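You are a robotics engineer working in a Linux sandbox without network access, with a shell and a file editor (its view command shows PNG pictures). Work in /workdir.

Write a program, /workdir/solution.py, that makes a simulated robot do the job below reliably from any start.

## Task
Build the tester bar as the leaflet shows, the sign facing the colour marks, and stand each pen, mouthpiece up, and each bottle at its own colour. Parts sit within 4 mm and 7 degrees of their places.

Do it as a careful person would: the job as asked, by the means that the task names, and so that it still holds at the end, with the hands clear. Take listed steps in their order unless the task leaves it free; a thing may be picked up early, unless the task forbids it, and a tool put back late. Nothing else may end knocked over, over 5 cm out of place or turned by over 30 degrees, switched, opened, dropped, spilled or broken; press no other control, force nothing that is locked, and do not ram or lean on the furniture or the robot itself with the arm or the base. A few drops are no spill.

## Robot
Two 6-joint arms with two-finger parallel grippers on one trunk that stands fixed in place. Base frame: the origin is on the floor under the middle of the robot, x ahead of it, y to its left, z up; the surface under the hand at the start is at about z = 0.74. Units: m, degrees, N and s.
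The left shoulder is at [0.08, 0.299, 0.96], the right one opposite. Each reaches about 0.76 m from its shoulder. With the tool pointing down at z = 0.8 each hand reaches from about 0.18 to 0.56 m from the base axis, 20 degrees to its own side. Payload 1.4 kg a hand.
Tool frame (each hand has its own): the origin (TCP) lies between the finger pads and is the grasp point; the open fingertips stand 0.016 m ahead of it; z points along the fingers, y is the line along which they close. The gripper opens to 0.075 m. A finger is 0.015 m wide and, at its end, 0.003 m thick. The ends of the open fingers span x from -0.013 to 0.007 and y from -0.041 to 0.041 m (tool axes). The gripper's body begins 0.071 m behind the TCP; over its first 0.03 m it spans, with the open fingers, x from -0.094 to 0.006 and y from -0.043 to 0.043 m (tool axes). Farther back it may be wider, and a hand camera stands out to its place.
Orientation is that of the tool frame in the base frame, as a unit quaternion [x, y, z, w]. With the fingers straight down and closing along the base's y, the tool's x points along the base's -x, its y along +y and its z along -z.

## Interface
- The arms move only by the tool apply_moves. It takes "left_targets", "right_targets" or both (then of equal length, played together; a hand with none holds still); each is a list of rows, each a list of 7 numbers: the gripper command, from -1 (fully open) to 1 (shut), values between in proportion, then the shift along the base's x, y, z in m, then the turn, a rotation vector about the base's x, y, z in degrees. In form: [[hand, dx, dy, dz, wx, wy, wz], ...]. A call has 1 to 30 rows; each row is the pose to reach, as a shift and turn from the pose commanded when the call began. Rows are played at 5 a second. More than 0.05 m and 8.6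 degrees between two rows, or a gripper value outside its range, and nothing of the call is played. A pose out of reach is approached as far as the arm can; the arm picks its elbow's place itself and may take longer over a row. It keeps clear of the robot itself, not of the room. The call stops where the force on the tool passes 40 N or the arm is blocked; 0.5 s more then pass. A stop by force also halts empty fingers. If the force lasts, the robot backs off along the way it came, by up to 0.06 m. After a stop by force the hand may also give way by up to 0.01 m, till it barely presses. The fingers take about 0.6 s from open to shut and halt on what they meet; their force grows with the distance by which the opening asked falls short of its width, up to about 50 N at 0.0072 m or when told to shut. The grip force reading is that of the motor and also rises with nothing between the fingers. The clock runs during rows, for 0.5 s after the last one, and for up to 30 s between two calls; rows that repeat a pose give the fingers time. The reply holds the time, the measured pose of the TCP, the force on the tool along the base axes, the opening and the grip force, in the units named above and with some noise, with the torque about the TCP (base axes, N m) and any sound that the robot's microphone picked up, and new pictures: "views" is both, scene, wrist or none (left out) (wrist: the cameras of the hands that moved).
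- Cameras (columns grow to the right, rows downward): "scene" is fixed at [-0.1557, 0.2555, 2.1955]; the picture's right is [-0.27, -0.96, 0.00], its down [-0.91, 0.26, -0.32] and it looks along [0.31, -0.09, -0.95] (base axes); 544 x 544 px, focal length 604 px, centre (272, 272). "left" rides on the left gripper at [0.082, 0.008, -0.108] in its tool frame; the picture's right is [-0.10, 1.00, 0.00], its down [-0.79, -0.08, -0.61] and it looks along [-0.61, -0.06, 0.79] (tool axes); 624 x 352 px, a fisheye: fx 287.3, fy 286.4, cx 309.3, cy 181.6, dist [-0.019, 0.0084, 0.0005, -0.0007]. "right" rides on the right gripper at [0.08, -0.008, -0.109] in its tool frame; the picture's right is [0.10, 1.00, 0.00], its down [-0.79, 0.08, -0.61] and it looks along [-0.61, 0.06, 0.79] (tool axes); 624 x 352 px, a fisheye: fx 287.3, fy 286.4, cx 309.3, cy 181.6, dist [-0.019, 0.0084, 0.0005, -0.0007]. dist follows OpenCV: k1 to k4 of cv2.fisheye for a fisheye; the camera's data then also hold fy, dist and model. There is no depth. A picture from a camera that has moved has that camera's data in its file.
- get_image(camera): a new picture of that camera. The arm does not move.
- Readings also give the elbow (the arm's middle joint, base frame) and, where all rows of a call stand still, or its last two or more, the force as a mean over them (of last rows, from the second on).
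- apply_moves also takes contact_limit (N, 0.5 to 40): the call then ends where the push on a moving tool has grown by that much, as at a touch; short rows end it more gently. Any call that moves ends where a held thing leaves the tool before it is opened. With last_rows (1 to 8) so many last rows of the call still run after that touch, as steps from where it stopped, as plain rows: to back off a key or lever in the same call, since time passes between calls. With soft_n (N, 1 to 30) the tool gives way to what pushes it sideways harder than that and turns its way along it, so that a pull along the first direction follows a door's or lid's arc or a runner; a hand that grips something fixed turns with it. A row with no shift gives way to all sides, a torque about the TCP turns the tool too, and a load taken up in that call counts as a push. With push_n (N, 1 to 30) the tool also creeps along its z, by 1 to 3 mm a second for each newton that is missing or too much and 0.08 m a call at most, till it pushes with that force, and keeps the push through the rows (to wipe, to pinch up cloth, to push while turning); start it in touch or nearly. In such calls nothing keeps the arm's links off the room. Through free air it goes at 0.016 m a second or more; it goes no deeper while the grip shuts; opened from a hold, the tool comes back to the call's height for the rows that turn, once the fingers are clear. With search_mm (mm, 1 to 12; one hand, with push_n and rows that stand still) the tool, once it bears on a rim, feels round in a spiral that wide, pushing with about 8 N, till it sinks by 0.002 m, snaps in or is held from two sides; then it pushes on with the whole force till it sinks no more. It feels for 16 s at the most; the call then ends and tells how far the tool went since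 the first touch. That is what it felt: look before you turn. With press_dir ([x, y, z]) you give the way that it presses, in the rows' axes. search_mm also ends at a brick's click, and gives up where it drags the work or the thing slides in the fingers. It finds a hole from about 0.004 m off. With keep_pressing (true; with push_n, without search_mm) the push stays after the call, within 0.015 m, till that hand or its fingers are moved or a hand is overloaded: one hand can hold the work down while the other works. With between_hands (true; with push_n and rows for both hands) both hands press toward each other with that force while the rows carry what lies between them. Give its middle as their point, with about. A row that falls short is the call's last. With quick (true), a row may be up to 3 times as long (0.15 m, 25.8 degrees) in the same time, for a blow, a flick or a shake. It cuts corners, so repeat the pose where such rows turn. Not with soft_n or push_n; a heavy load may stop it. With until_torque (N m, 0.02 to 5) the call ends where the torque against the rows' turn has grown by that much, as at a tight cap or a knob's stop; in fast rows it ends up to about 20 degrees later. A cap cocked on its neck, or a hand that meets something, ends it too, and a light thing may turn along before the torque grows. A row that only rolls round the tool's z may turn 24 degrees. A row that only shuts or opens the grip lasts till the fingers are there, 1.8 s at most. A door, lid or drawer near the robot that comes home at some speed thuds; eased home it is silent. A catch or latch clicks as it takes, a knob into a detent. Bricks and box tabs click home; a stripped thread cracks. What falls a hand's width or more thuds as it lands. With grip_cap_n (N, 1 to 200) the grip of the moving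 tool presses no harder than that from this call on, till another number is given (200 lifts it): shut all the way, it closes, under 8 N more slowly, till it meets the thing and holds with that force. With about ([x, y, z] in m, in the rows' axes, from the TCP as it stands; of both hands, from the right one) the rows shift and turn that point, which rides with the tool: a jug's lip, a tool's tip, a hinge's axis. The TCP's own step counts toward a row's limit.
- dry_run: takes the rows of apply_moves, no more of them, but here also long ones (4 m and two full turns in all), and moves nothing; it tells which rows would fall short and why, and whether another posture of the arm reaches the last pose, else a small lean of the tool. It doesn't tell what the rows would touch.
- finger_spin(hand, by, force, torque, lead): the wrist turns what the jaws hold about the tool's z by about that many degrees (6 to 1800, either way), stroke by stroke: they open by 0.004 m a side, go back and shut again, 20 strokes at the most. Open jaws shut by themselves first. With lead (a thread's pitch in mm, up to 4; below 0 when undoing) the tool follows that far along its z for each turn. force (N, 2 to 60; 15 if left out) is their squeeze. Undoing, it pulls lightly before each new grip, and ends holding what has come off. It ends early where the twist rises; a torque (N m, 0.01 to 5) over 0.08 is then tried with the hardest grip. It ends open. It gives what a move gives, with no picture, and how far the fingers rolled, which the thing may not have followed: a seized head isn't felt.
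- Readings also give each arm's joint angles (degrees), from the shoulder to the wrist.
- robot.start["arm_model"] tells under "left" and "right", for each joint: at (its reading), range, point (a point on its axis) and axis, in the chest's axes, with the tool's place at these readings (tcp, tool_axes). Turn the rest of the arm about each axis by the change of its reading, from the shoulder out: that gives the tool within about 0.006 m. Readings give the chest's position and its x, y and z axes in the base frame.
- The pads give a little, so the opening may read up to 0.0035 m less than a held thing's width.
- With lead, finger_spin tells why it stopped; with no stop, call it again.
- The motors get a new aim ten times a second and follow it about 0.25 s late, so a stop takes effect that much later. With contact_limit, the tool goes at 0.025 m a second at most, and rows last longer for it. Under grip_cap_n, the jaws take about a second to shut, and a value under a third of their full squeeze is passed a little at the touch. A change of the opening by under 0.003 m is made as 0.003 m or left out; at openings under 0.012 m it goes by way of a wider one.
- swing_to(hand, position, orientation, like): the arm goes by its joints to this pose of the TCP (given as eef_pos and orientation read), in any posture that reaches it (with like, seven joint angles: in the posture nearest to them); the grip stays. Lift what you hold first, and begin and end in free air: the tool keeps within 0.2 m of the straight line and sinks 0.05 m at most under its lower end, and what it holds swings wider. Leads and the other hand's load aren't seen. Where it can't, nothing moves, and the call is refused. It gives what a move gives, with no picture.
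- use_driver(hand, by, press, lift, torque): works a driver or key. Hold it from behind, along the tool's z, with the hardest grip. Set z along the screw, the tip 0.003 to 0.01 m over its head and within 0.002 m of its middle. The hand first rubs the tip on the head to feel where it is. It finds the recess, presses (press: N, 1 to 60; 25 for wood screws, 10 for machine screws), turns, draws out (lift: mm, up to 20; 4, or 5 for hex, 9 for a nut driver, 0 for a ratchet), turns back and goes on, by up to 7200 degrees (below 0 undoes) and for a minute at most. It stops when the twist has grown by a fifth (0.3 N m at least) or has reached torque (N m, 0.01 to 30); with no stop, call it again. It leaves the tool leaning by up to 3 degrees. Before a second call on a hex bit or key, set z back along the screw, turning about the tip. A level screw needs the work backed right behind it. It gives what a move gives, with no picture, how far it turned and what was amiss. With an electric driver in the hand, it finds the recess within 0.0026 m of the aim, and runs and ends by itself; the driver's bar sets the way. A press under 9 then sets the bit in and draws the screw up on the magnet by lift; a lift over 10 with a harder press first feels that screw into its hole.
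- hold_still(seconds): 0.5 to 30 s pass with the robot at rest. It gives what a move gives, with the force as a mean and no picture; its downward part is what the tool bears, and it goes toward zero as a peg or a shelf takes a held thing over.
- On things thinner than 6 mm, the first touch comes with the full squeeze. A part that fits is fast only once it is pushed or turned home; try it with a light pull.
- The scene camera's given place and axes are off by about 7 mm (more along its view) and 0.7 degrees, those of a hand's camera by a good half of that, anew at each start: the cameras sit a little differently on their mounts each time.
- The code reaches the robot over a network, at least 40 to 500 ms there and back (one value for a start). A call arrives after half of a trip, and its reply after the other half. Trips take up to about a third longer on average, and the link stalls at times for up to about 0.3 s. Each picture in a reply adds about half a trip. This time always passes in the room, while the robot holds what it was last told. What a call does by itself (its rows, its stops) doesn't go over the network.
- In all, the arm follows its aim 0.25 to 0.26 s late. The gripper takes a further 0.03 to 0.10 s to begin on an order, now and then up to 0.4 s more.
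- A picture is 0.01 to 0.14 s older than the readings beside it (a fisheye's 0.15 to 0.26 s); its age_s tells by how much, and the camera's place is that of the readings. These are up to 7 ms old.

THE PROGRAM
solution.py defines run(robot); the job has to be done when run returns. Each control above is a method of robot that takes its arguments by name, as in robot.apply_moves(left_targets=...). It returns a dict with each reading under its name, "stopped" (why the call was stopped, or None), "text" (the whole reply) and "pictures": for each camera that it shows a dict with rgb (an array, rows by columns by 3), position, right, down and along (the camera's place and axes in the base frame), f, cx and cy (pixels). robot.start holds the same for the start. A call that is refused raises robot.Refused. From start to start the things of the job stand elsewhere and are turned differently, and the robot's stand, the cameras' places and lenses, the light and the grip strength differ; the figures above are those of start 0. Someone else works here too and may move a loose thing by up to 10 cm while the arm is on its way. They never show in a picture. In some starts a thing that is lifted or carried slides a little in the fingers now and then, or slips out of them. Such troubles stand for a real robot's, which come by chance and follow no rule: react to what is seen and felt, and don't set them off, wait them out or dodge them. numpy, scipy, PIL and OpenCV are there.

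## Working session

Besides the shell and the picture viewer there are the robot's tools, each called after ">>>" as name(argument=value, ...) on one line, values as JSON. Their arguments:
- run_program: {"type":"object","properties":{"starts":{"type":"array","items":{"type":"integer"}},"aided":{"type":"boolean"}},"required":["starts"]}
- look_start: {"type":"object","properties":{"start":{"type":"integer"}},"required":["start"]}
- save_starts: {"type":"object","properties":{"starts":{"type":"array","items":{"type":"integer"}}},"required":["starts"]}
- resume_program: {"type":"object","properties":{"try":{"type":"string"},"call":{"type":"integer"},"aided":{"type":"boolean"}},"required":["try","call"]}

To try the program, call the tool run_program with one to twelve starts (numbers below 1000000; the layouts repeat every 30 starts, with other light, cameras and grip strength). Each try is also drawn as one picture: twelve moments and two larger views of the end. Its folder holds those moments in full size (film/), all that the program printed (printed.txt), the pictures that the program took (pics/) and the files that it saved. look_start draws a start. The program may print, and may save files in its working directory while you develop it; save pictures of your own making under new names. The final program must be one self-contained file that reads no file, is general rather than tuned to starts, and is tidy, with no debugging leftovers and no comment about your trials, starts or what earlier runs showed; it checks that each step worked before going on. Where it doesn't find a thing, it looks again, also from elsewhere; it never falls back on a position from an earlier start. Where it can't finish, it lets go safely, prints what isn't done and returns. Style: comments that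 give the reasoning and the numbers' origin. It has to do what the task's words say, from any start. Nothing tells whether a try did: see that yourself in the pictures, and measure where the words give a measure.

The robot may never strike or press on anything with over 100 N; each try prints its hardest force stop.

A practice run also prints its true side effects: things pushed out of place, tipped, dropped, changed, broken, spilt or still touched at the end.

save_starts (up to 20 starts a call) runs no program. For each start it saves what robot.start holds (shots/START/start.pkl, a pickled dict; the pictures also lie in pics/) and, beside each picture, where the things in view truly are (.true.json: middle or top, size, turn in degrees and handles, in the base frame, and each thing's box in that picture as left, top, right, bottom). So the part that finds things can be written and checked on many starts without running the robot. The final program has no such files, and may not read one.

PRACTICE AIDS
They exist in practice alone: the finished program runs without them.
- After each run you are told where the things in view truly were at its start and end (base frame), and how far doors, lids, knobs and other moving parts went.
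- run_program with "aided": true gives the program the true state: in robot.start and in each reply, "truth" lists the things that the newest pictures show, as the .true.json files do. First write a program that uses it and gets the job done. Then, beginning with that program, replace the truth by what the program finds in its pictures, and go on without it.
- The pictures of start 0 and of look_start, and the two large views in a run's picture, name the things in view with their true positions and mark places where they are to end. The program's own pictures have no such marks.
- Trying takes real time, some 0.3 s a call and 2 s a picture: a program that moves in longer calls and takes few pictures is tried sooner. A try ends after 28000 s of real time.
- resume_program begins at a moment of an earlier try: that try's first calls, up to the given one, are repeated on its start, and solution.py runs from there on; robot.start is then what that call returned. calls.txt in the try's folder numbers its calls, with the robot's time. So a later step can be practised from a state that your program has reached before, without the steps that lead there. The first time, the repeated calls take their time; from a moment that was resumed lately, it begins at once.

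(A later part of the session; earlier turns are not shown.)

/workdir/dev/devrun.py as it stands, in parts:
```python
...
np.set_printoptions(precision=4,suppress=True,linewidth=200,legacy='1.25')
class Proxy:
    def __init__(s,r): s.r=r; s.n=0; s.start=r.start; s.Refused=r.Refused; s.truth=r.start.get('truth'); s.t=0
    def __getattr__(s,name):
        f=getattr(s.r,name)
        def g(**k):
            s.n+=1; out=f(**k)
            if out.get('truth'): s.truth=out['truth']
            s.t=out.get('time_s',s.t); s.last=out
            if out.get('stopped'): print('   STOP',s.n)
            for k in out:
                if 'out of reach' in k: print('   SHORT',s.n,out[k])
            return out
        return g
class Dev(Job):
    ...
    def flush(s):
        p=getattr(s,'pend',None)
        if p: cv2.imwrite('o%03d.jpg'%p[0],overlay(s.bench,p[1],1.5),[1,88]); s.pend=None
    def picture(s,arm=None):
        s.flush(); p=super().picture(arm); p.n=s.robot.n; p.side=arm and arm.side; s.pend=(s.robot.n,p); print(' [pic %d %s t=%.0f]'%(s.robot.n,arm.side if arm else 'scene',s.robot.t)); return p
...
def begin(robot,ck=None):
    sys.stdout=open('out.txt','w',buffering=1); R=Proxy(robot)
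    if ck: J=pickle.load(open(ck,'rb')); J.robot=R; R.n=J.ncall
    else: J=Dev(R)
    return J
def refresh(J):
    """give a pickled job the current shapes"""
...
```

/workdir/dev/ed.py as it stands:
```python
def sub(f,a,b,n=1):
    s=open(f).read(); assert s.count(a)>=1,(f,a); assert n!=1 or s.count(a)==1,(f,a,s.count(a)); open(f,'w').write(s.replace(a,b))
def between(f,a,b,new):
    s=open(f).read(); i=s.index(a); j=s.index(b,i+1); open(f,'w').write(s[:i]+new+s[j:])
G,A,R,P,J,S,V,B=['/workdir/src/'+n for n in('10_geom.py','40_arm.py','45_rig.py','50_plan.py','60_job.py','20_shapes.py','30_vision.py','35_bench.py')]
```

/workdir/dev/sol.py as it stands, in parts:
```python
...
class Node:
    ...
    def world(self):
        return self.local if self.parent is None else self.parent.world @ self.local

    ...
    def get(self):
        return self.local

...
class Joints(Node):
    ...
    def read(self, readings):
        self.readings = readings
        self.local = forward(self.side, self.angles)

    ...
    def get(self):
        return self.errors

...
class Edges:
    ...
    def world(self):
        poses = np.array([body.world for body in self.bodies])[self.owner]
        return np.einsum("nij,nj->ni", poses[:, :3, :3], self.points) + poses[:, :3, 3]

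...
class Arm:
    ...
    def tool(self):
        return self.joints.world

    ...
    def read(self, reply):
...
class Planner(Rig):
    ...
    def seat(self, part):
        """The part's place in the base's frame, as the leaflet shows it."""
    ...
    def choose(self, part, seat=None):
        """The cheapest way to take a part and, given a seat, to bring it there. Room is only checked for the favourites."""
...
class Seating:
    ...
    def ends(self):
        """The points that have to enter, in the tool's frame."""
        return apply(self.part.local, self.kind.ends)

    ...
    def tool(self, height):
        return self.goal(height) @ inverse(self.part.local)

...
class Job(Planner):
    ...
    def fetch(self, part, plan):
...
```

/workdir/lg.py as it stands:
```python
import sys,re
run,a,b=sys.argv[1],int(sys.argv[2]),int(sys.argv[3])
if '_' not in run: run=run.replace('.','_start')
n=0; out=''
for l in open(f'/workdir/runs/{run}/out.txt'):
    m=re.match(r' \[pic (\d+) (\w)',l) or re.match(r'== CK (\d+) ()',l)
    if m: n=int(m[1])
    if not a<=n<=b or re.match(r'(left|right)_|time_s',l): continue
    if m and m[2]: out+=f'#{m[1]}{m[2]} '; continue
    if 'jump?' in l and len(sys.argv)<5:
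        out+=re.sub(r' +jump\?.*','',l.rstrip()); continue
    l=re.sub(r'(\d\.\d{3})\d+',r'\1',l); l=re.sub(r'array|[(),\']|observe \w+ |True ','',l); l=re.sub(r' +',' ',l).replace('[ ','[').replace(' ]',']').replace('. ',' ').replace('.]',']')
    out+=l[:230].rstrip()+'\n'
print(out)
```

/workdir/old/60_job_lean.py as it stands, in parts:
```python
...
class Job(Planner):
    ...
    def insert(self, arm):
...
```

```bash
cd /workdir && cat > dev/cat.py <<'E'
import sys,cv2,numpy as np
d=sys.argv[1]; d=d if '_' in d else d.replace('.','_start')
ims=[]
for n in sys.argv[2:]:
    im=cv2.imread(f'/workdir/runs/{d}/o{int(n):03d}.jpg'); im=cv2.resize(im,(780,440)) if im.shape[0]!=im.shape[1] else np.pad(cv2.resize(im,(440,440)),((0,0),(0,340),(0,0)))
    cv2.putText(im,n,(5,25),0,0.9,(0,0,255),2); ims.append(im)
if len(ims)%2: ims.append(ims[0]*0)
cv2.imwrite('/workdir/v/cat.png',np.vstack([np.hstack(ims[k:k+2]) for k in range(0,len(ims),2)]))
E
python3 dev/cat.py 024.51 7 9 19 642 655 658
```

```text
(no output)
```

View /workdir/v/cat.png

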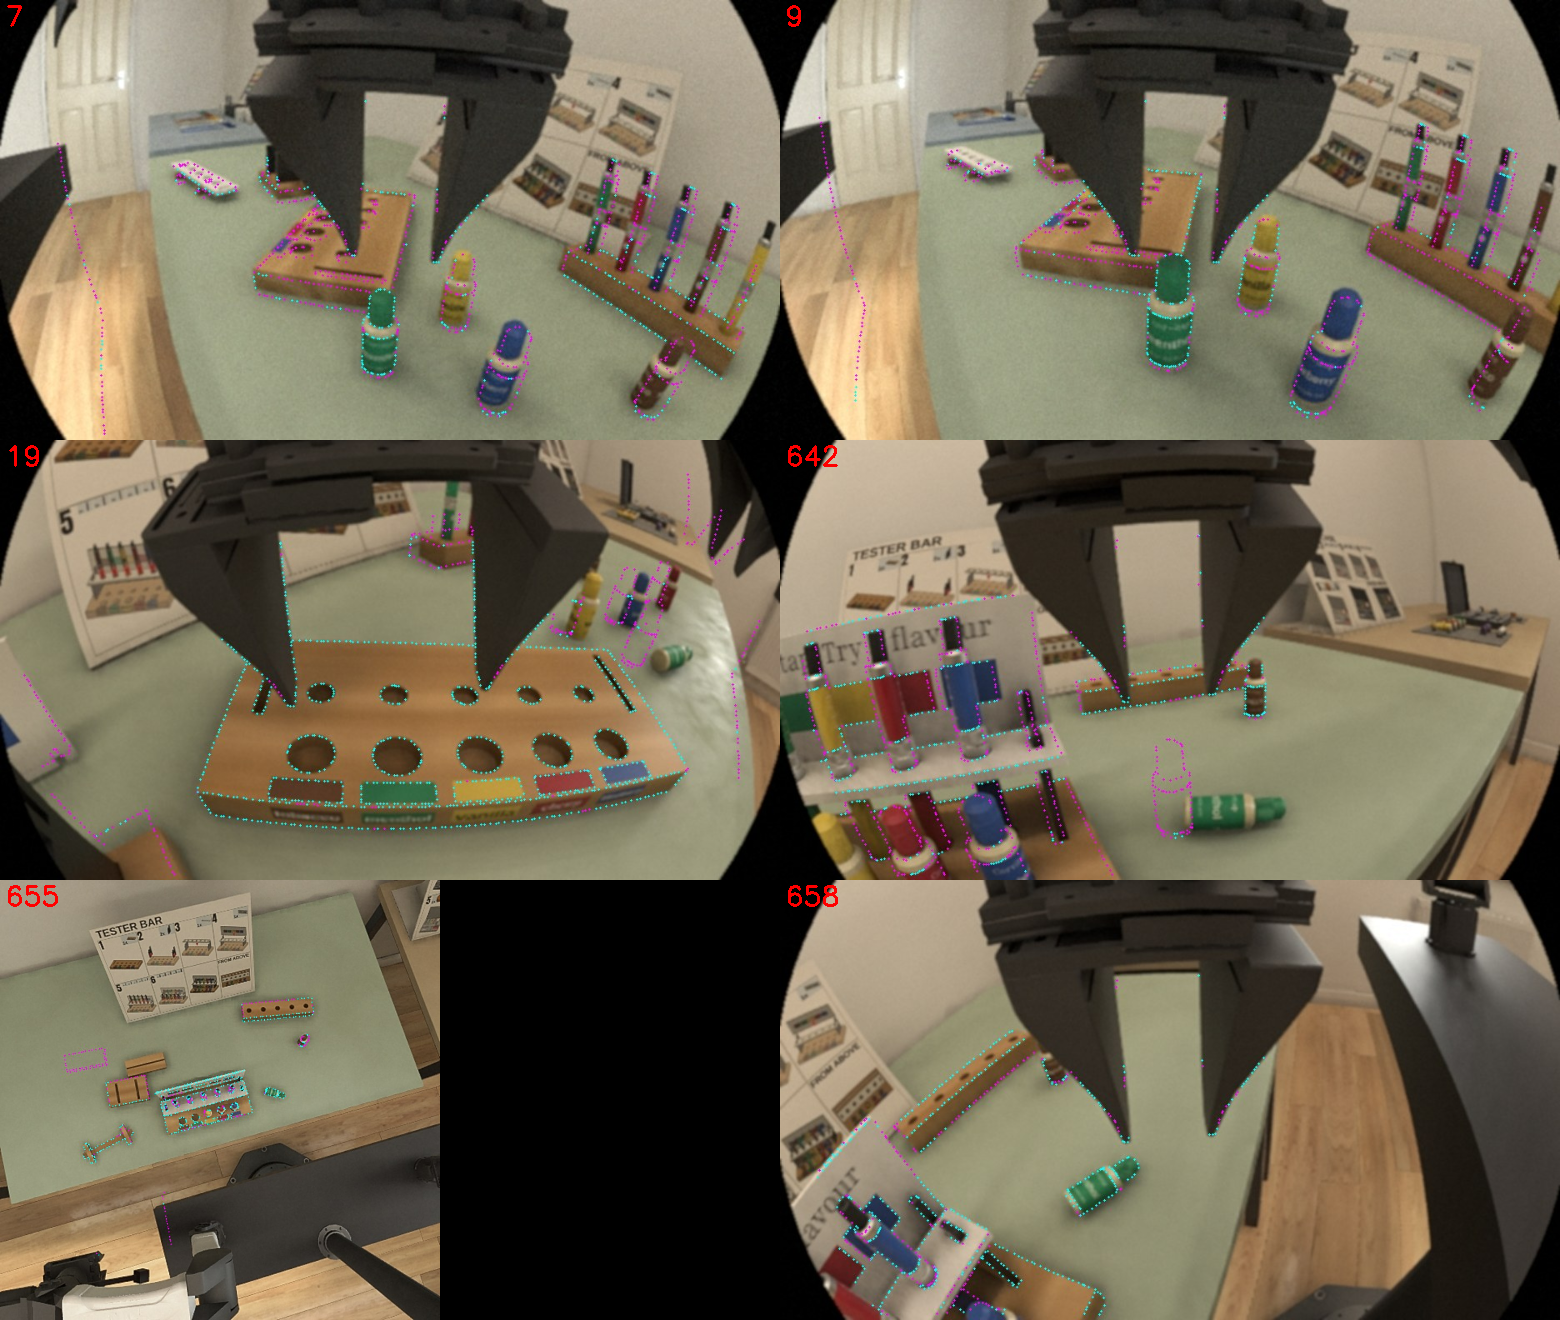

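```bash
cd /workdir && python3 lg.py 024.51 150 260 | cut -c1-200; ls runs/024_start51/film | head -20
```

```text
#150l obs base 0.87 [0.76 0.9] [-0.4 -0.6 0.1] [0.1 0.1] 0.0 T [0 -1 1] 0
#153r #154l placed 0.99 [-0.2 -0.6 -0.1] [0.1 -0.3] 0.0 T [0 -1 0] 0
== CK 154 next sign cpu 171
plan sign 4.868 left 1 5 0
 way 10 miss 6 [pic 156 left t=414]
approach 0.76 0.007 0.963
#160l approach 0.76 0.007 1.455
width 0.003
 way 1 miss 2 [pic 169 right t=451]
#170l obs base 0.82 [0.88 0.92] [6.5 -0.3 66.2] [-0.1 0.1] -0.6 T [6 -1 67] 0
#172r #173l obs base 0.84 [0.88 0.96] [1.1 -0.1 37.9] [0 -0.2] -0.2 T [1 0 39] 0
#175l obs base 0.84 [0.96] [-0.8 0.1 37.8] [0 -0.1] 0.0 T [-1 0 39] 0
 creep 34 [[1.9 -0.9 -2.3] [1.4 -0.9 -3.5]]
 press 34 [[1.2 -3.6 -8.6] [1.0 -3.6 -7.6]]
#180r #181l obs base 0.85 [0.89 0.96] [-0.5 -0.7 27.2] [0.1 0.2] 0.1 T [-1 -1 28] 0
 creep 26 [[2.7 -0.7 -1.2] [3.5 -0.6 -1.3]]
 press 26 [[3.8 -1.6 -2.1] [4.4 -1.6 -1.6]]
#193r #194l obs base 0.85 [0.88 0.96] [0.3 1.8 31.1] [-0.1 0.2] 0.2 T [0 2 32] 0
#202l obs base 0.83 [0.95] [-1.2 -1.9 28.3] [0.2 1] -0.2 T [-1 -1 28] 1
#206l obs base 0.84 [0.96] [-0.9 -0.3 28.9] [-0.1 0.2] -0.0 T [-1 0 29] 0
 creep 26 [[2.4 0.3 -0.7] [2.9 0.3 -1.3]]
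 press 26 [[3.5 -1.1 -2.1] [3.9 -1.1 -1.6]]
#213r #214l obs base 0.84 [0.89 0.96] [-1.7 -0.3 29.4] [0.1 0.2] 0.1 T [-1 0 30] 1
#217l obs base 0.84 [0.95] [-1.1 -0.2 29.6] [0.1 0.2] 0.1 T [-1 0 30] 0
 creep 26 [[-0.3 -0.9 -2.4] [-0.6 -0.9 -4.2]]
 press 26 [[-0.1 -3.9 -8.1] [-0.4 -3.9 -7.7]]
#221r #222l obs base 0.84 [0.84 0.96] [2 -0.8 10.5] [-0.1 0.2] 0.0 T [2 0 11] 1
#226l obs base 0.84 [0.95] [-0.1 -0.5 10.5] [-0.1 0.3] 0.1 T [0 0 11] 1
 creep 8 [[0.7 0.0 -1.0] [0.1 -0.0 -0.7]]
 press 8 [[-0.4 -1.8 -9.5] [-0.9 -1.8 -7.6]]
#230r #231l obs base 0.84 [0.82 0.96] [0.5 -0.9 0.2] [-0.3 0.7] -0.1 T [1 0 1] 1
#234r placed 0.8 [0.4 0.6 0] [-0.1 -2] -0.3 T [1 -1 0] 0
== CK 234 next green pen cpu 193
plan green pen 0.850 left 5 29 0
 way 3 miss 7 [pic 238 left t=566]
approach 0.95 0.007 0.638
#241l approach 0.95 0.007 0.539
width 0.012
 way 3 miss 4 [pic 250 right t=600]
#251l obs base 0.91 [0.98 0.84] [-2.2 -19 83.7] [0.3 0.7] -0.0 T [-1 -18 84] 1
#257r #258l obs base 0.94 [0.93 0.87] [-0.4 -1.8 63.3] [-0 0] 0.1 T [0 -1 64] 0
 creep 60 [[0.1 -0.1 -5.4]]

00_0s.png
01_93s.png
02_157s.png
03_224s.png
04_323s.png
05_456s.png
06_566s.png
07_780s.png
08_1075s.png
09_1393s.png
10_1471s.png
11_1705s.png
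```

View /workdir/runs/024_start51/film.png

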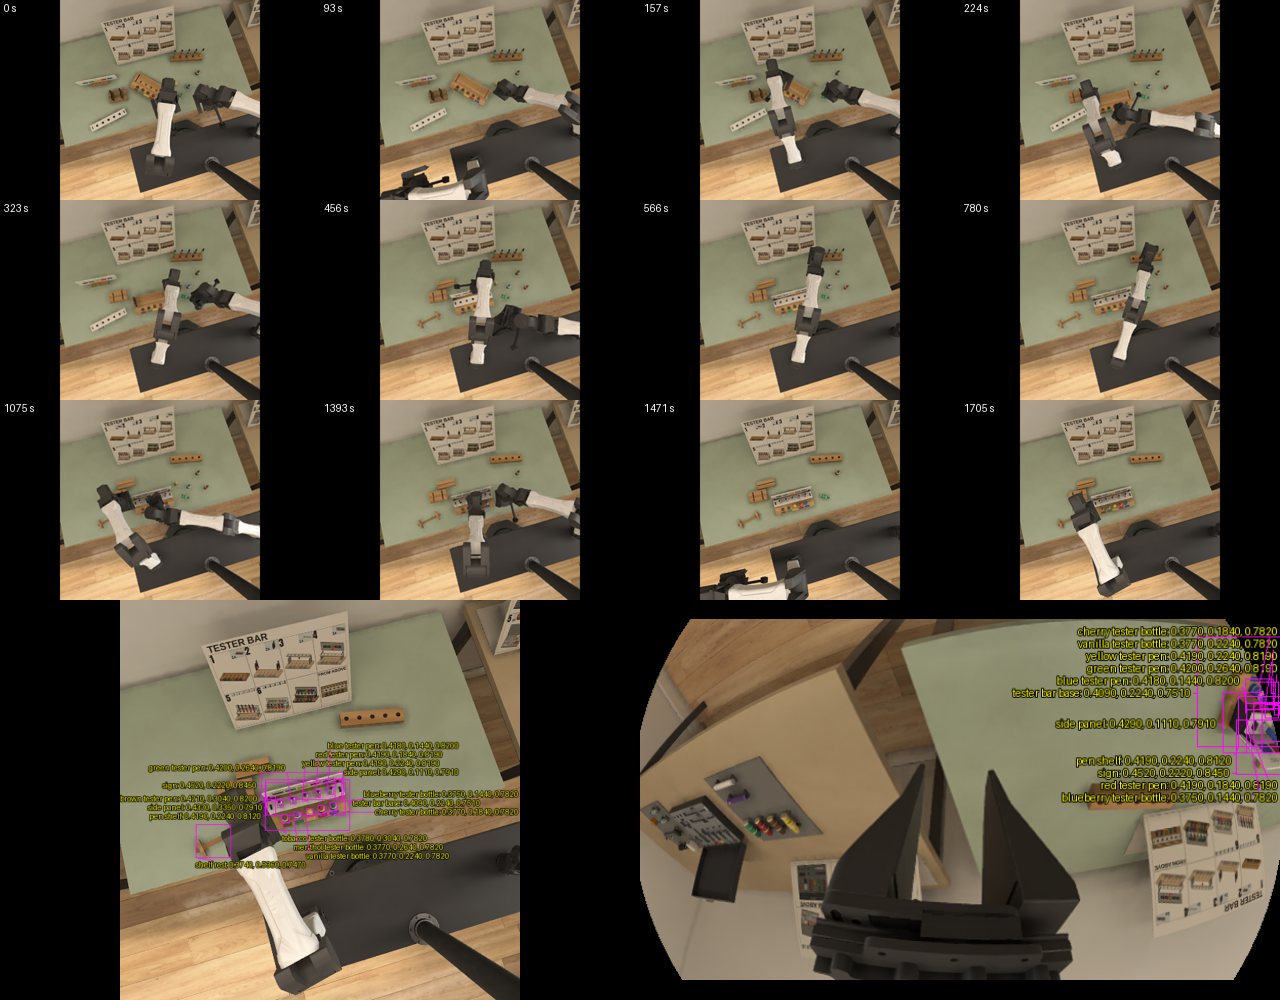

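```bash
cd /workdir && sed -n 154,172p runs/024_start51/calls.txt; python3 dev/cat.py 024.51 156 160 169 170; cat src/40_arm.py
```

```text
154 409.2 s get_image
155 413.9 s apply_moves
156 414.3 s get_image
157 417.8 s apply_moves
158 419.5 s apply_moves
159 421.0 s apply_moves
160 421.4 s get_image
161 424.0 s apply_moves
162 425.4 s apply_moves
163 429.9 s apply_moves
164 431.7 s apply_moves
165 433.9 s apply_moves
166 440.5 s apply_moves
167 444.9 s apply_moves
168 450.8 s apply_moves
169 451.2 s get_image
170 451.8 s get_image
171 455.9 s apply_moves
172 456.2 s get_image


# ---------------------------------------------------------------- one arm

# Both were measured: the first by pressing on the table, the second in steps of 0.1 degrees.
STIFFNESS = np.array([80, 80, 80, 10, 10, 10]) * DEG  # N m per degree
FRICTION = np.array([0.15, 0.72, 0.5, 0.35, 0.25, 0.27])  # degrees by which a moving joint trails its aim
# By how much the cameras find the joints off their readings: lastingly, and from posture to posture.
OFFSET, PLAY = np.array([2, 0.8, 0.8, 2.5, 1.5, 2.5]) * DEG, 0.15 * DEG
FULL_OPENING, FINGERTIP = 0.075, 0.016

# Spheres round the links: the joint's index, the middle in its frame, the radius.
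LINKS = ([(1, (0, 0, z), radius) for z, radius in ((0, 0.06), (0.09, 0.05), (0.18, 0.05), (0.264, 0.05))]
         + [(2, (x, 0, 0.06), 0.045) for x in (0.0, 0.06, 0.12, 0.18, 0.245)]
         + [(3, (x, 0, z), 0.038) for x, z in ((0, -0.04), (0.07, -0.074))]
         + [(6, (x, 0, z), 0.018) for x, z in ((0.01, -0.115), (0.035, -0.115), (0.06, -0.115), (0.082, -0.113))])
ELBOW, WRIST = 4, 9  # how many of the spheres come before these
PALM_SKIN, FINGER_SKIN = skin(palm_shape(), 14), skin(finger_shape(1), 7)


class Arm:
    """Moves one arm to true poses, in spite of the offsets, sag and friction of its joints."""

    def __init__(self, rig, side):
        self.rig, self.side, bench, start = rig, side, rig.bench, rig.robot.start
        self.joints = bench.add(Joints(side), np.r_[OFFSET, [PLAY] * 6])
        self.palm = bench.add(Node("palm", self.joints, solids=palm_shape()))
        self.fingers = {sign: bench.add(Node("finger", self.palm, solids=finger_shape(sign))) for sign in (-1, 1)}
        self.links = [bench.add(Node("link", solids=[solid])) for solid in link_shapes()]
        self.held = self.plan = None
        self.calibrated = False
        self.read(start)
        mount = inverse(self.tool) @ camera_pose(start["pictures"][side])
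        self.camera = bench.add(Node("camera", self.joints, mount), spread(4, 0.5))
        self.aim, self.grip = self.joints.readings, FULL_OPENING
        self.sag = np.zeros(6)

    @property
    def tool(self):
        return self.joints.world

    @property
    def load(self):
        """Points on the held part, in the tool's frame."""
        return self.held and apply(self.held.local, self.held.skin)

    @property
    def bereft(self):
        """Whether the fingers have closed on the place of the part that they held."""
        return self.held and self.width < kind_of(self.held).width / 2

    def read(self, reply):
        # The angles come rounded to 0.1 degrees; the tool's position tells some of the lost digits.
        q = np.delete(reply[self.side + "_joint angles"], 2)
        position = forward(self.side, q)[:3, 3]
        J = tool_jacobian(self.side, q, position)[:3] * DEG
        q += J.T @ np.linalg.solve(J @ J.T + (0.1 * MM / 0.03) ** 2 * np.eye(3), reply[self.side + "_eef_pos"] - position)
        keep = np.exp(-np.abs(q - self.joints.readings) / 6)  # the play is another after some degrees
        self.rig.bench.fade(self.joints.slots[6:], keep, PLAY)
        self.joints.errors = self.joints.errors * np.r_[np.ones(6), keep]
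        self.joints.read(q)
        for link, frame in zip(self.links, link_frames(self.side, self.joints.angles)[1:]):
            link.local = frame
        self.width = reply[self.side + "_grip_width"]
        for sign, finger in self.fingers.items():
            finger.local = shift(y=sign * (self.width + MM) / 2)  # the gap is 1 mm wider than it reads

    def solve(self, T):
        return solve_joints(self.side, T)

    def spheres(self, q, opening, load=None):
        """Middles and radii that cover the arm in a posture, with the points of a load."""
        frames = link_frames(self.side, q)
        finger = FINGER_SKIN + [0, opening / 2, 0]
        points = np.vstack([PALM_SKIN, finger, finger * [1, -1, 1]] + ([] if load is None else [load]))
        return (np.vstack([[apply(frames[k], middle) for k, middle, _ in LINKS], apply(frames[6], points)]),
                np.r_[[radius for _, _, radius in LINKS], np.zeros(len(points))])

    def send(self, aims, pace=1.0, rest=1, **options):
        """Play a line of joint aims."""
        poses, aims = [], np.clip(aims, JOINT_MIN - STRETCH + 0.5, JOINT_MAX - 0.5)
        for a, b in zip([self.aim, *aims], aims):
            # At full pace a row is half as long as the longest allowed.
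            distance, angle = apart(forward(self.side, a), forward(self.side, b))
            rows = int(max(distance / 0.025, angle / 5, np.abs(b - a).max() / 5) / pace) + 1
            poses += [a + (b - a) * (k + 1) / rows for k in range(rows)]
        poses += [poses[-1]] * rest
        for chunk in np.array_split(poses, (len(poses) + 29) // 30):
            origin = forward(self.side, self.aim)
            rows = [[1 - 2 * self.grip / FULL_OPENING, *(T[:3, 3] - origin[:3, 3]), *rotation_vector(T @ inverse(origin)) / DEG]
                    for T in (forward(self.side, q) for q in chunk)]
            reply = self.rig.call("apply_moves", **{self.side + "_targets": np.array(rows).tolist()}, **options)
            self.aim = chunk[-1]
            if reply["stopped"] or "hand out of reach" in reply["text"]:
                self.renew_aim()
                raise Trouble(f"the {self.side} arm stopped: {reply['stopped'] or 'a row fell short'}")
            if self.bereft:
                raise Trouble(f"the {self.side} hand is empty")

    def renew_aim(self):
        """Rows count from the last command, which is unknown after a stop; a swing to the present pose renews it."""
        self.aim = self.joints.readings  # near enough, should the swing be refused
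        aim = self.aim + self.sag
        T = forward(self.side, aim)
        with contextlib.suppress(Trouble):
            self.rig.call("swing_to", hand=self.side, position=T[:3, 3].tolist(), like=np.insert(aim, 2, 0).tolist(),
                          orientation=Rotation.from_matrix(T[:3, :3]).as_quat().tolist())
            self.aim = aim

    def follow(self, postures, pace=1.0):
        """Go through true postures in free air. Each joint's aim leads by its sag and its friction."""
        aims, aim, at = [], self.aim, self.joints.readings
        for posture in postures:
            wanted = posture - self.joints.offsets
            moves = np.abs(wanted - at) > 0.05
            aim = np.where(moves, wanted + self.sag + np.sign(wanted - at) * FRICTION, aim)
            at = np.where(moves, wanted, at)
            aims.append(aim)
        self.send(aims, pace)
        self.sag += 0.35 * np.clip(at - self.joints.readings, -0.8, 0.8)  # a part only, as joints stick and slip

    def line(self, T, pace=0.4):
        """Take the tool straight to a pose."""
        distance, angle = apart(self.tool, T)
        steps = int(max(distance / 0.012, angle / 4)) + 1
        postures = self.solve(np.array([blend(self.tool, T, (k + 1) / steps) for k in range(steps)]))
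        if joint_room(postures[-1]) < -4:
            raise Trouble("a pose is out of reach")
        self.follow(postures, pace)

    def creep(self, points, goals):
        """Bring points of the tool a short way to their goals by the stiff joints, which make the smaller jumps."""
        q, here = self.joints.angles, apply(self.tool, points)
        weights = np.array([1, 1, 1, 0, 0, 1 if np.ptp(points, axis=0).max() > 0.03 else 0])
        J = np.vstack([tool_jacobian(self.side, q, point)[:3] for point in here]) * DEG * weights
        self.follow([q + np.linalg.solve(J.T @ J + (0.2 * MM) ** 2 * np.eye(6), J.T @ (goals - here).ravel())], 0.25)

    def settle(self, T, points=np.zeros((1, 3)), tolerance=1.5 * MM):
        """Go to a pose and bring points of the tool as near to their places as the sticking joints allow."""
        for tries in range(7):
            distance, angle = apart(self.tool, T)
            if distance > 10 * MM and tries >= 3:
                self.relax()
                raise Trouble(f"something holds the {self.side} hand back")
            if distance > 8 * MM or angle > 1:
                self.line(T)
            elif np.linalg.norm((apply(T, points) - apply(self.tool, points)) * (1, 1, 0.6), axis=1).max() > tolerance:
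                self.creep(points, apply(T, points))
            else:
                break

    def press(self, T, point, force, pace=0.25):
        """Go toward a pose, at which a point of the tool is to press down with a force.

        The wrist is eight times softer than the arm, so each joint's aim leads by its own share."""
        q = self.solve(T)
        lead = -force * tool_jacobian(self.side, q, apply(T, point))[2] / STIFFNESS
        self.send([q - self.joints.offsets + self.sag + lead + FRICTION * np.tanh((q - self.joints.angles + lead / 2) / 0.2)], pace)

    def relax(self):
        """Stop pressing on whatever the hand touches."""
        self.send([self.joints.readings + self.sag])

        self.grip = opening
        self.send([self.aim], rest=0)
```

View /workdir/v/cat.png

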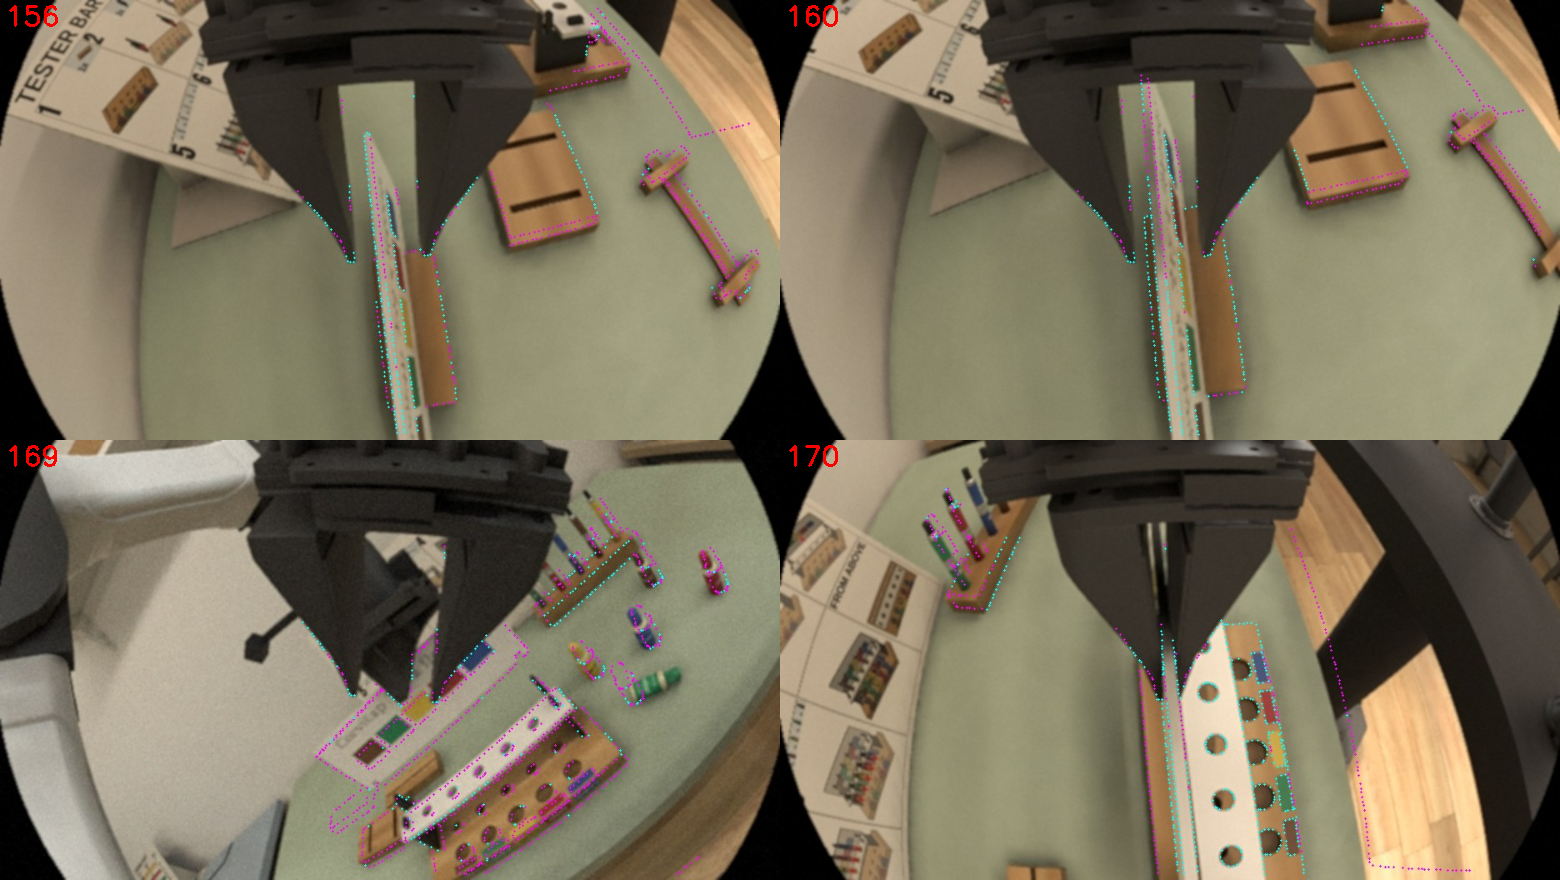

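```bash
cd /workdir && cat > solution.py <<'E'
import cv2, numpy as np
def run(robot):
    for t in robot.start.get('truth') or []: print(t)
    print({k:v for k,v in robot.start.items() if k.startswith('left')})
    for c in ('scene','left'):
        r=robot.get_image(camera=c)
        cv2.imwrite('x_%s.png'%c, r['pictures'][c]['rgb'][...,::-1])
        for t in r.get('truth') or []:
            if 'sign' in t['name']: print(c,t)
E
cat > dev/ends.py <<'E'
import sys,glob,cv2,numpy as np
ims=[]
for d in sorted(glob.glob(f'/workdir/runs/{sys.argv[1]}_start*')):
    f=sorted(glob.glob(d+'/film/*.png')); a,b=cv2.imread(f[0]),cv2.imread(f[-1])
    s=a.shape[0]/544
    crop=lambda im: cv2.resize(im[int(110*s):int(400*s),int(20*s):int(440*s)],(420,290))
    im=np.hstack([crop(a),crop(b)]); cv2.putText(im,d.split('start')[1],(5,25),0,0.9,(0,0,255),2); ims.append(im)
while len(ims)%2: ims.append(ims[0]*0)
cv2.imwrite('/workdir/v/ends.png',np.vstack([np.hstack(ims[k:k+2]) for k in range(0,len(ims),2)]))
E
python3 dev/ends.py 024; grep -h "plan sign" runs/024*/out.txt
```

```text
plan sign 0.8643931983412608 left (2, 1, 0)
plan sign 2.557961046089405 left (2, 4, 0)
plan sign 2.051578945878719 left (2, 2, 0)
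plan sign 2.0944179557866622 left (2, 3, 0)
plan sign 1.255016685062022 left (3, 1, 0)
plan sign 1.2356501623393337 left (2, 0, 0)
plan sign 1.5092613084245525 left (2, 2, 0)
plan sign 2.1903203363071797 left (2, 2, 0)
plan sign 4.868078399382705 left (1, 5, 0)
plan sign 1.5068859686797387 left (2, 2, 0)
plan sign 0.8580443016396951 left (2, 1, 0)
plan sign 1.4167711290711744 left (2, 2, 0)
plan sign 2.815965925340052 left (2, 3, 0)
plan sign 1.0891320569326004 left (3, 1, 0)
```

>>> resume_program(try="024_start51", call=165, aided=true)

```text
start 51: the program ran to its end; ended at 435 s after 2 calls; force stops 0; side effects: tb sign is still touched; picture: runs/025_start51/film.png
truly, at the start (base frame, m): tester bar base middle [0.499, 0.22, 0.751], turned -135.0 degrees; side panel middle [0.514, 0.471, 0.79], turned -94.0 degrees; side panel middle [0.51, 0.411, 0.79], turned -94.0 degrees; pen shelf middle [0.374, 0.536, 0.757], turned -78.0 degrees; sign middle [0.64, 0.539, 0.79], turned -94.0 degrees; brown tester pen middle [0.639, -0.124, 0.81], turned 78.0 degrees; tobacco tester bottle middle [0.519, -0.118, 0.771], turned -64.0 degrees; green tester pen middle [0.668, 0.008, 0.81], turned 78.0 degrees; menthol tester bottle middle [0.404, 0.037, 0.771], turned 56.0 degrees; yellow tester pen middle [0.63, -0.168, 0.81], turned 78.0 degrees; vanilla tester bottle middle [0.485, 0.047, 0.771], turned 16.0 degrees; red tester pen middle [0.658, -0.036, 0.81], turned 78.0 degrees; cherry tester bottle middle [0.407, -0.144, 0.771], turned -145.0 degrees; blue tester pen middle [0.649, -0.08, 0.81], turned 78.0 degrees; blueberry tester bottle middle [0.445, -0.03, 0.771], turned -3.0 degrees; panel block middle [0.512, 0.441, 0.749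], turned -94.0 degrees
truly, at the end (base frame, m): tester bar base middle [0.409, 0.224, 0.751], turned -91.0 degrees; side panel middle [0.433, 0.335, 0.791], turned -91.0 degrees; side panel middle [0.429, 0.111, 0.791], turned -91.0 degrees; pen shelf middle [0.418, 0.224, 0.812], turned 89.0 degrees; sign middle [0.613, 0.537, 0.807], turned -95.0 degrees; brown tester pen middle [0.639, -0.124, 0.81], turned 78.0 degrees; tobacco tester bottle middle [0.519, -0.118, 0.771], turned -64.0 degrees; green tester pen middle [0.668, 0.008, 0.81], turned 78.0 degrees; menthol tester bottle middle [0.385, 0.01, 0.751], turned -32.0 degrees; yellow tester pen middle [0.63, -0.168, 0.81], turned 78.0 degrees; vanilla tester bottle middle [0.485, 0.047, 0.771], turned 16.0 degrees; red tester pen middle [0.658, -0.036, 0.81], turned 78.0 degrees; cherry tester bottle middle [0.407, -0.144, 0.771], turned -145.0 degrees; blue tester pen middle [0.649, -0.08, 0.81], turned 78.0 degrees; blueberry tester bottle middle [0.445, -0.03, 0.771], turned -3.0 degrees; sign block middle [0.626, 0.536, 0.759], turned -93.0 degrees
0, 'tilt': 0, 'foot_top_z': [0.746, 0.874]}
{'name': 'tobacco tester bottle', 'centre': [0.519, -0.118, 0.771], 'size': [0.022, 0.022, 0.062], 'yaw': -64.0, 'tilt': 0, 'foot_top_z': [0.74, 0.802]}
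{'name': 'green tester pen', 'centre': [0.668, 0.008, 0.81], 'size': [0.014, 0.014, 0.128], 'yaw': 78.0, 'tilt': 0, 'foot_top_z': [0.746, 0.874]}
{'name': 'menthol tester bottle', 'centre': [0.385, 0.01, 0.751], 'size': [0.022, 0.022, 0.062], 'yaw': -32.0, 'tilt': 90, 'foot_top_z': [0.74, 0.762]}
{'name': 'yellow tester pen', 'centre': [0.63, -0.168, 0.81], 'size': [0.014, 0.014, 0.128], 'yaw': 78.0, 'tilt': 0, 'foot_top_z': [0.746, 0.874]}
{'name': 'vanilla tester bottle', 'centre': [0.485, 0.047, 0.771], 'size': [0.022, 0.022, 0.062], 'yaw': 16.0, 'tilt': 0, 'foot_top_z': [0.74, 0.802]}
{'name': 'red tester pen', 'centre': [0.658, -0.036, 0.81], 'size': [0.014, 0.014, 0.128], 'yaw': 78.0, 'tilt': 0, 'foot_top_z': [0.746, 0.874]}
{'name': 'cherry tester bottle', 'centre': [0.407, -0.144, 0.771], 'size': [0.022, 0.022, 0.062], 'yaw': -145.0, 'tilt': 0, 'foot_top_z': [0.74, 0.802]}
{'name': 'blue tester pen', 'centre': [0.649, -0.08, 0.81], 'size': [0.014, 0.014, 0.128], 'yaw': 78.0, 'tilt': 0, 'foot_top_z': [0.746, 0.874]}
{'name': 'blueberry tester bottle', 'centre': [0.445, -0.03, 0.771], 'size': [0.022, 0.022, 0.062], 'yaw': -3.0, 'tilt': 0, 'foot_top_z': [0.74, 0.802]}
{'name': 'sign block', 'centre': [0.626, 0.536, 0.759], 'size': [0.12, 0.05, 0.018], 'yaw': -93.0, 'tilt': 11, 'foot_top_z': [0.74, 0.778]}
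{'left_eef_pos': [0.6081, 0.5457, 0.8522], 'left_orientation': [0.733, 0.652, 0.191, 0.038], 'left_wrist_force': [8.2, 2.1, -0.9], 'left_wrist_torque': [0.03, 0.03, 0.05], 'left_grip_width': 0.0034, 'left_gripper_force': 55.5, 'left_joint angles': [-19.3, 57.2, 0.0, 55.4, 45.4, 94.2, -116.8], 'left_elbow': [0.2882, 0.38, 1.103], "left joints allow a turn about the tool's z of": [0.0, -40.0]}
scene {'name': 'sign', 'centre': [0.613, 0.537, 0.807], 'size': [0.248, 0.004, 0.088], 'yaw': -95.0, 'tilt': 15, 'foot_top_z': [0.762, 0.852]}
scene {'name': 'sign block', 'centre': [0.626, 0.536, 0.759], 'size': [0.12, 0.05, 0.018], 'yaw': -93.0, 'tilt': 11, 'foot_top_z': [0.74, 0.778]}
left {'name': 'sign', 'centre': [0.613, 0.537, 0.807], 'size': [0.248, 0.004, 0.088], 'yaw': -95.0, 'tilt': 15, 'foot_top_z': [0.762, 0.852]}
left {'name': 'sign block', 'centre': [0.626, 0.536, 0.759], 'size': [0.12, 0.05, 0.018], 'yaw': -93.0, 'tilt': 11, 'foot_top_z': [0.74, 0.778]}
```

View /workdir/v/ends.png

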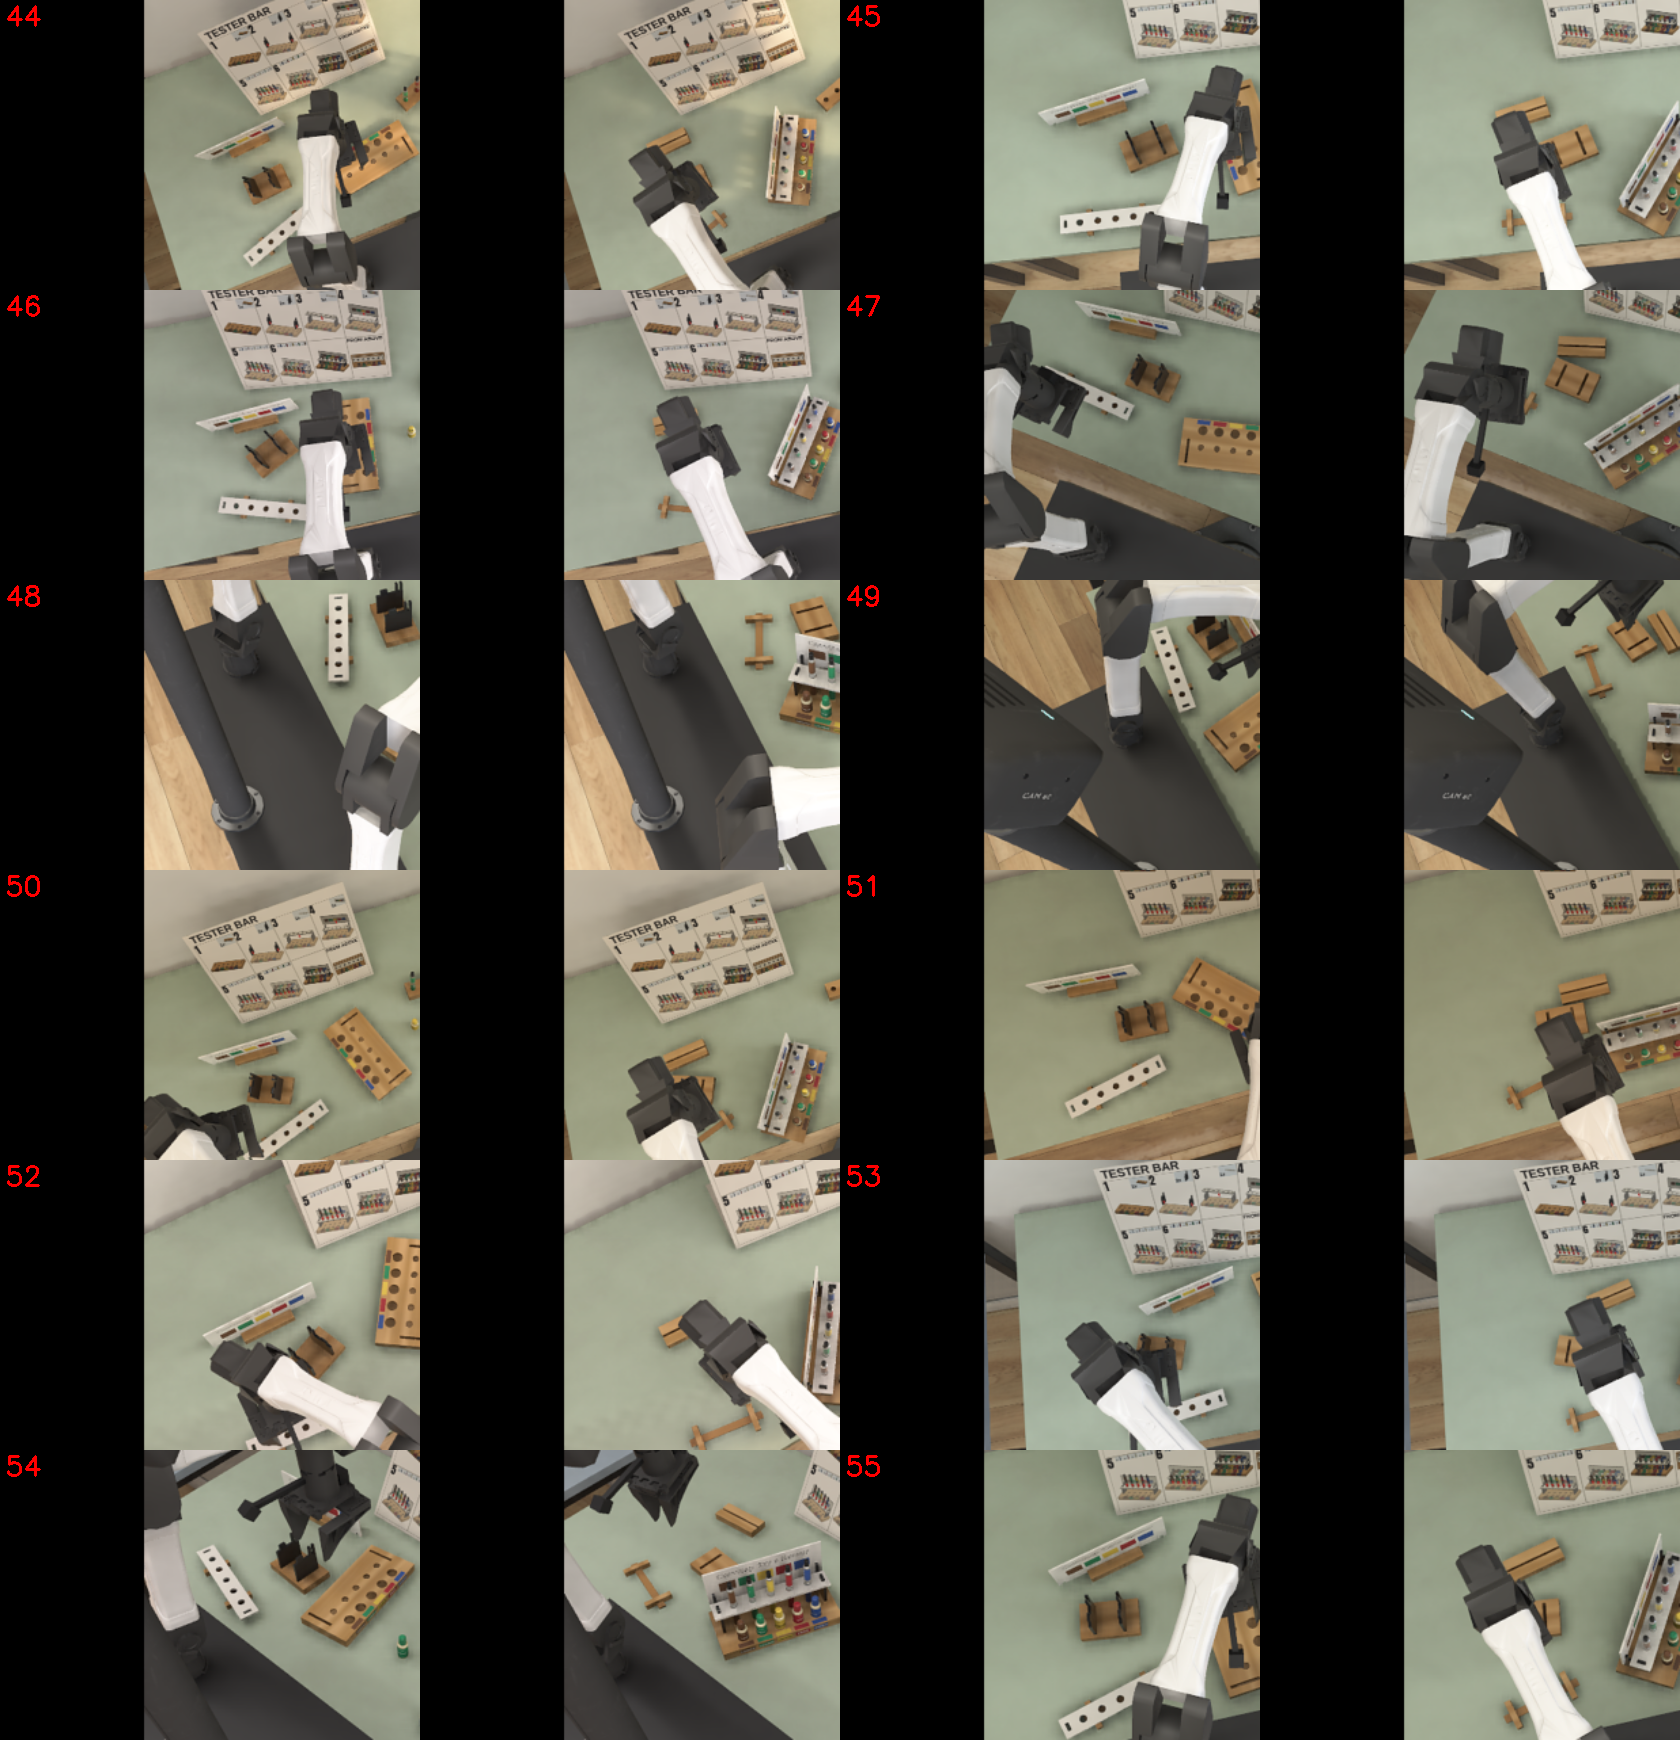

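```bash
cd /workdir && python3 - <<'E'
import sys; sys.path.insert(0,'dev')
from ed import *
f='dev/devrun.py'
s=open(f).read()
s=s.replace("""            if out.get('stopped'):""","""            if s.watch: print('   W',s.n,name[:5],out.get(s.watch[0]+'_eef_pos'),out.get(s.watch[0]+'_grip_width'),out.get(s.watch[0]+'_joint angles'),[(t['name'],t['centre'],t['tilt'],t['yaw']) for t in s.truth or [] if s.watch[1] in t['name']])
            if out.get('stopped'):""").replace("class Proxy:\n","class Proxy:\n    watch=None\n")
s+='''
def watch_fetch(robot,ck,side,name,k,after=None):
    J=begin(robot,ck); refresh(J); J.robot.watch=(side,name)
    try:
        part=J.parts[k]; plan=J.choose(part,J.bench.base.world@J.seat(part)); print(plan)
        J.fetch(part,plan); print('tool',plan.arm.tool[:3,3],'part',part.middle); J.picture(plan.arm); J.picture()
        if after: after(J,plan.arm,part)
    except BaseException: traceback.print_exc(file=sys.stdout)
    J.flush()
'''
open(f,'w').write(s)
E
cat > solution.py <<'E'
import sys; sys.path.insert(0,'/workdir/dev')
from devrun import *
def run(robot): watch_fetch(robot,'/workdir/runs/024_start51/ck_154.pkl','left','sign',3)
E
grep -h -A3 "next sign" runs/024_start47/out.txt runs/024_start54/out.txt | cut -c1-150; python3 lg.py 024.54 135 165 | cut -c1-160
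```

```text
== CK 222 next sign cpu 138
plan sign 2.0944179557866622 left (2, 3, 0)
   way 11 miss 7 [pic 224 left t=450]
approach True 0.7 (0.012250812058191583, 1.0347273849902818)
--
== CK 140 next sign cpu 146
plan sign 1.4167711290711744 left (2, 2, 0)
   way 9 miss 4 [pic 142 left t=375]
approach True 0.63 (0.016235264184655714, 1.208295693427976)
--
== CK 145 next sign cpu 149
plan sign 2.815965925340052 left (2, 3, 0)
   way 4 miss 1 [pic 147 left t=384]
approach True 0.61 (0.00033004281729777146, 0.14712168393470573)
#135r #136l obs base 0.91 [0.81 0.92] [1.5 -0.2 -0.1] [-0.1 -0.3] -0.0 T [2 0 1] 0
#139r #140l placed 0.95 [-0.2 -0.2 -0.2] [0 -0.4] -0.1 T [0 0 1] 0
== CK 140 next sign cpu 146
plan sign 1.416 left 2 2 0
 way 9 miss 4 [pic 142 left t=375]
approach 0.63 0.016 1.208
#144l approach 0.84 0.020 1.141
a pose is out of reach
== CK 145 next sign cpu 149
plan sign 2.815 left 2 3 0
 way 4 miss 1 [pic 147 left t=384]
approach 0.61 0.000 0.147
#151l approach 0.71 0.003 0.338
width 0.003
 way 3 miss 1 [pic 160 right t=415]
#161l obs base 0.86 [0.92 0.81] [3.6 -0.5 65] [0.2 -0.1] 0.2 T [4 0 65] 1
#164r #165l obs base 0.84 [0.9 0.83] [-0.7 -1.4 37.5] [0 -0] -0.3 T [-1 -1 38] 0
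```

>>> resume_program(try="024_start51", call=154, aided=true)

```text
start 51: the program ran to its end; ended at 447 s after 19 calls; force stops 0; side effects: tb sign is still touched; picture: runs/026_start51/film.png
truly, at the start (base frame, m): tester bar base middle [0.499, 0.22, 0.751], turned -135.0 degrees; side panel middle [0.514, 0.471, 0.79], turned -94.0 degrees; side panel middle [0.51, 0.411, 0.79], turned -94.0 degrees; pen shelf middle [0.374, 0.536, 0.757], turned -78.0 degrees; sign middle [0.64, 0.539, 0.79], turned -94.0 degrees; brown tester pen middle [0.639, -0.124, 0.81], turned 78.0 degrees; tobacco tester bottle middle [0.519, -0.118, 0.771], turned -64.0 degrees; green tester pen middle [0.668, 0.008, 0.81], turned 78.0 degrees; menthol tester bottle middle [0.404, 0.037, 0.771], turned 56.0 degrees; yellow tester pen middle [0.63, -0.168, 0.81], turned 78.0 degrees; vanilla tester bottle middle [0.485, 0.047, 0.771], turned 16.0 degrees; red tester pen middle [0.658, -0.036, 0.81], turned 78.0 degrees; cherry tester bottle middle [0.407, -0.144, 0.771], turned -145.0 degrees; blue tester pen middle [0.649, -0.08, 0.81], turned 78.0 degrees; blueberry tester bottle middle [0.445, -0.03, 0.771], turned -3.0 degrees; panel block middle [0.512, 0.441, 0.749], turned -94.0 degrees
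truly, at the end (base frame, m): tester bar base middle [0.409, 0.224, 0.751], turned -91.0 degrees; side panel middle [0.433, 0.335, 0.791], turned -91.0 degrees; side panel middle [0.429, 0.111, 0.791], turned -91.0 degrees; pen shelf middle [0.418, 0.224, 0.812], turned 89.0 degrees; sign middle [0.61, 0.538, 0.809], turned -95.0 degrees; brown tester pen middle [0.639, -0.124, 0.81], turned 78.0 degrees; tobacco tester bottle middle [0.519, -0.118, 0.771], turned -64.0 degrees; green tester pen middle [0.668, 0.008, 0.81], turned 78.0 degrees; menthol tester bottle middle [0.385, 0.01, 0.751], turned -32.0 degrees; yellow tester pen middle [0.63, -0.168, 0.81], turned 78.0 degrees; vanilla tester bottle middle [0.485, 0.047, 0.771], turned 16.0 degrees; red tester pen middle [0.658, -0.036, 0.81], turned 78.0 degrees; cherry tester bottle middle [0.407, -0.144, 0.771], turned -145.0 degrees; blue tester pen middle [0.649, -0.08, 0.81], turned 78.0 degrees; blueberry tester bottle middle [0.445, -0.03, 0.771], turned -3.0 degrees; sign block middle [0.622, 0.537, 0.76], turned -93.0 degrees
```

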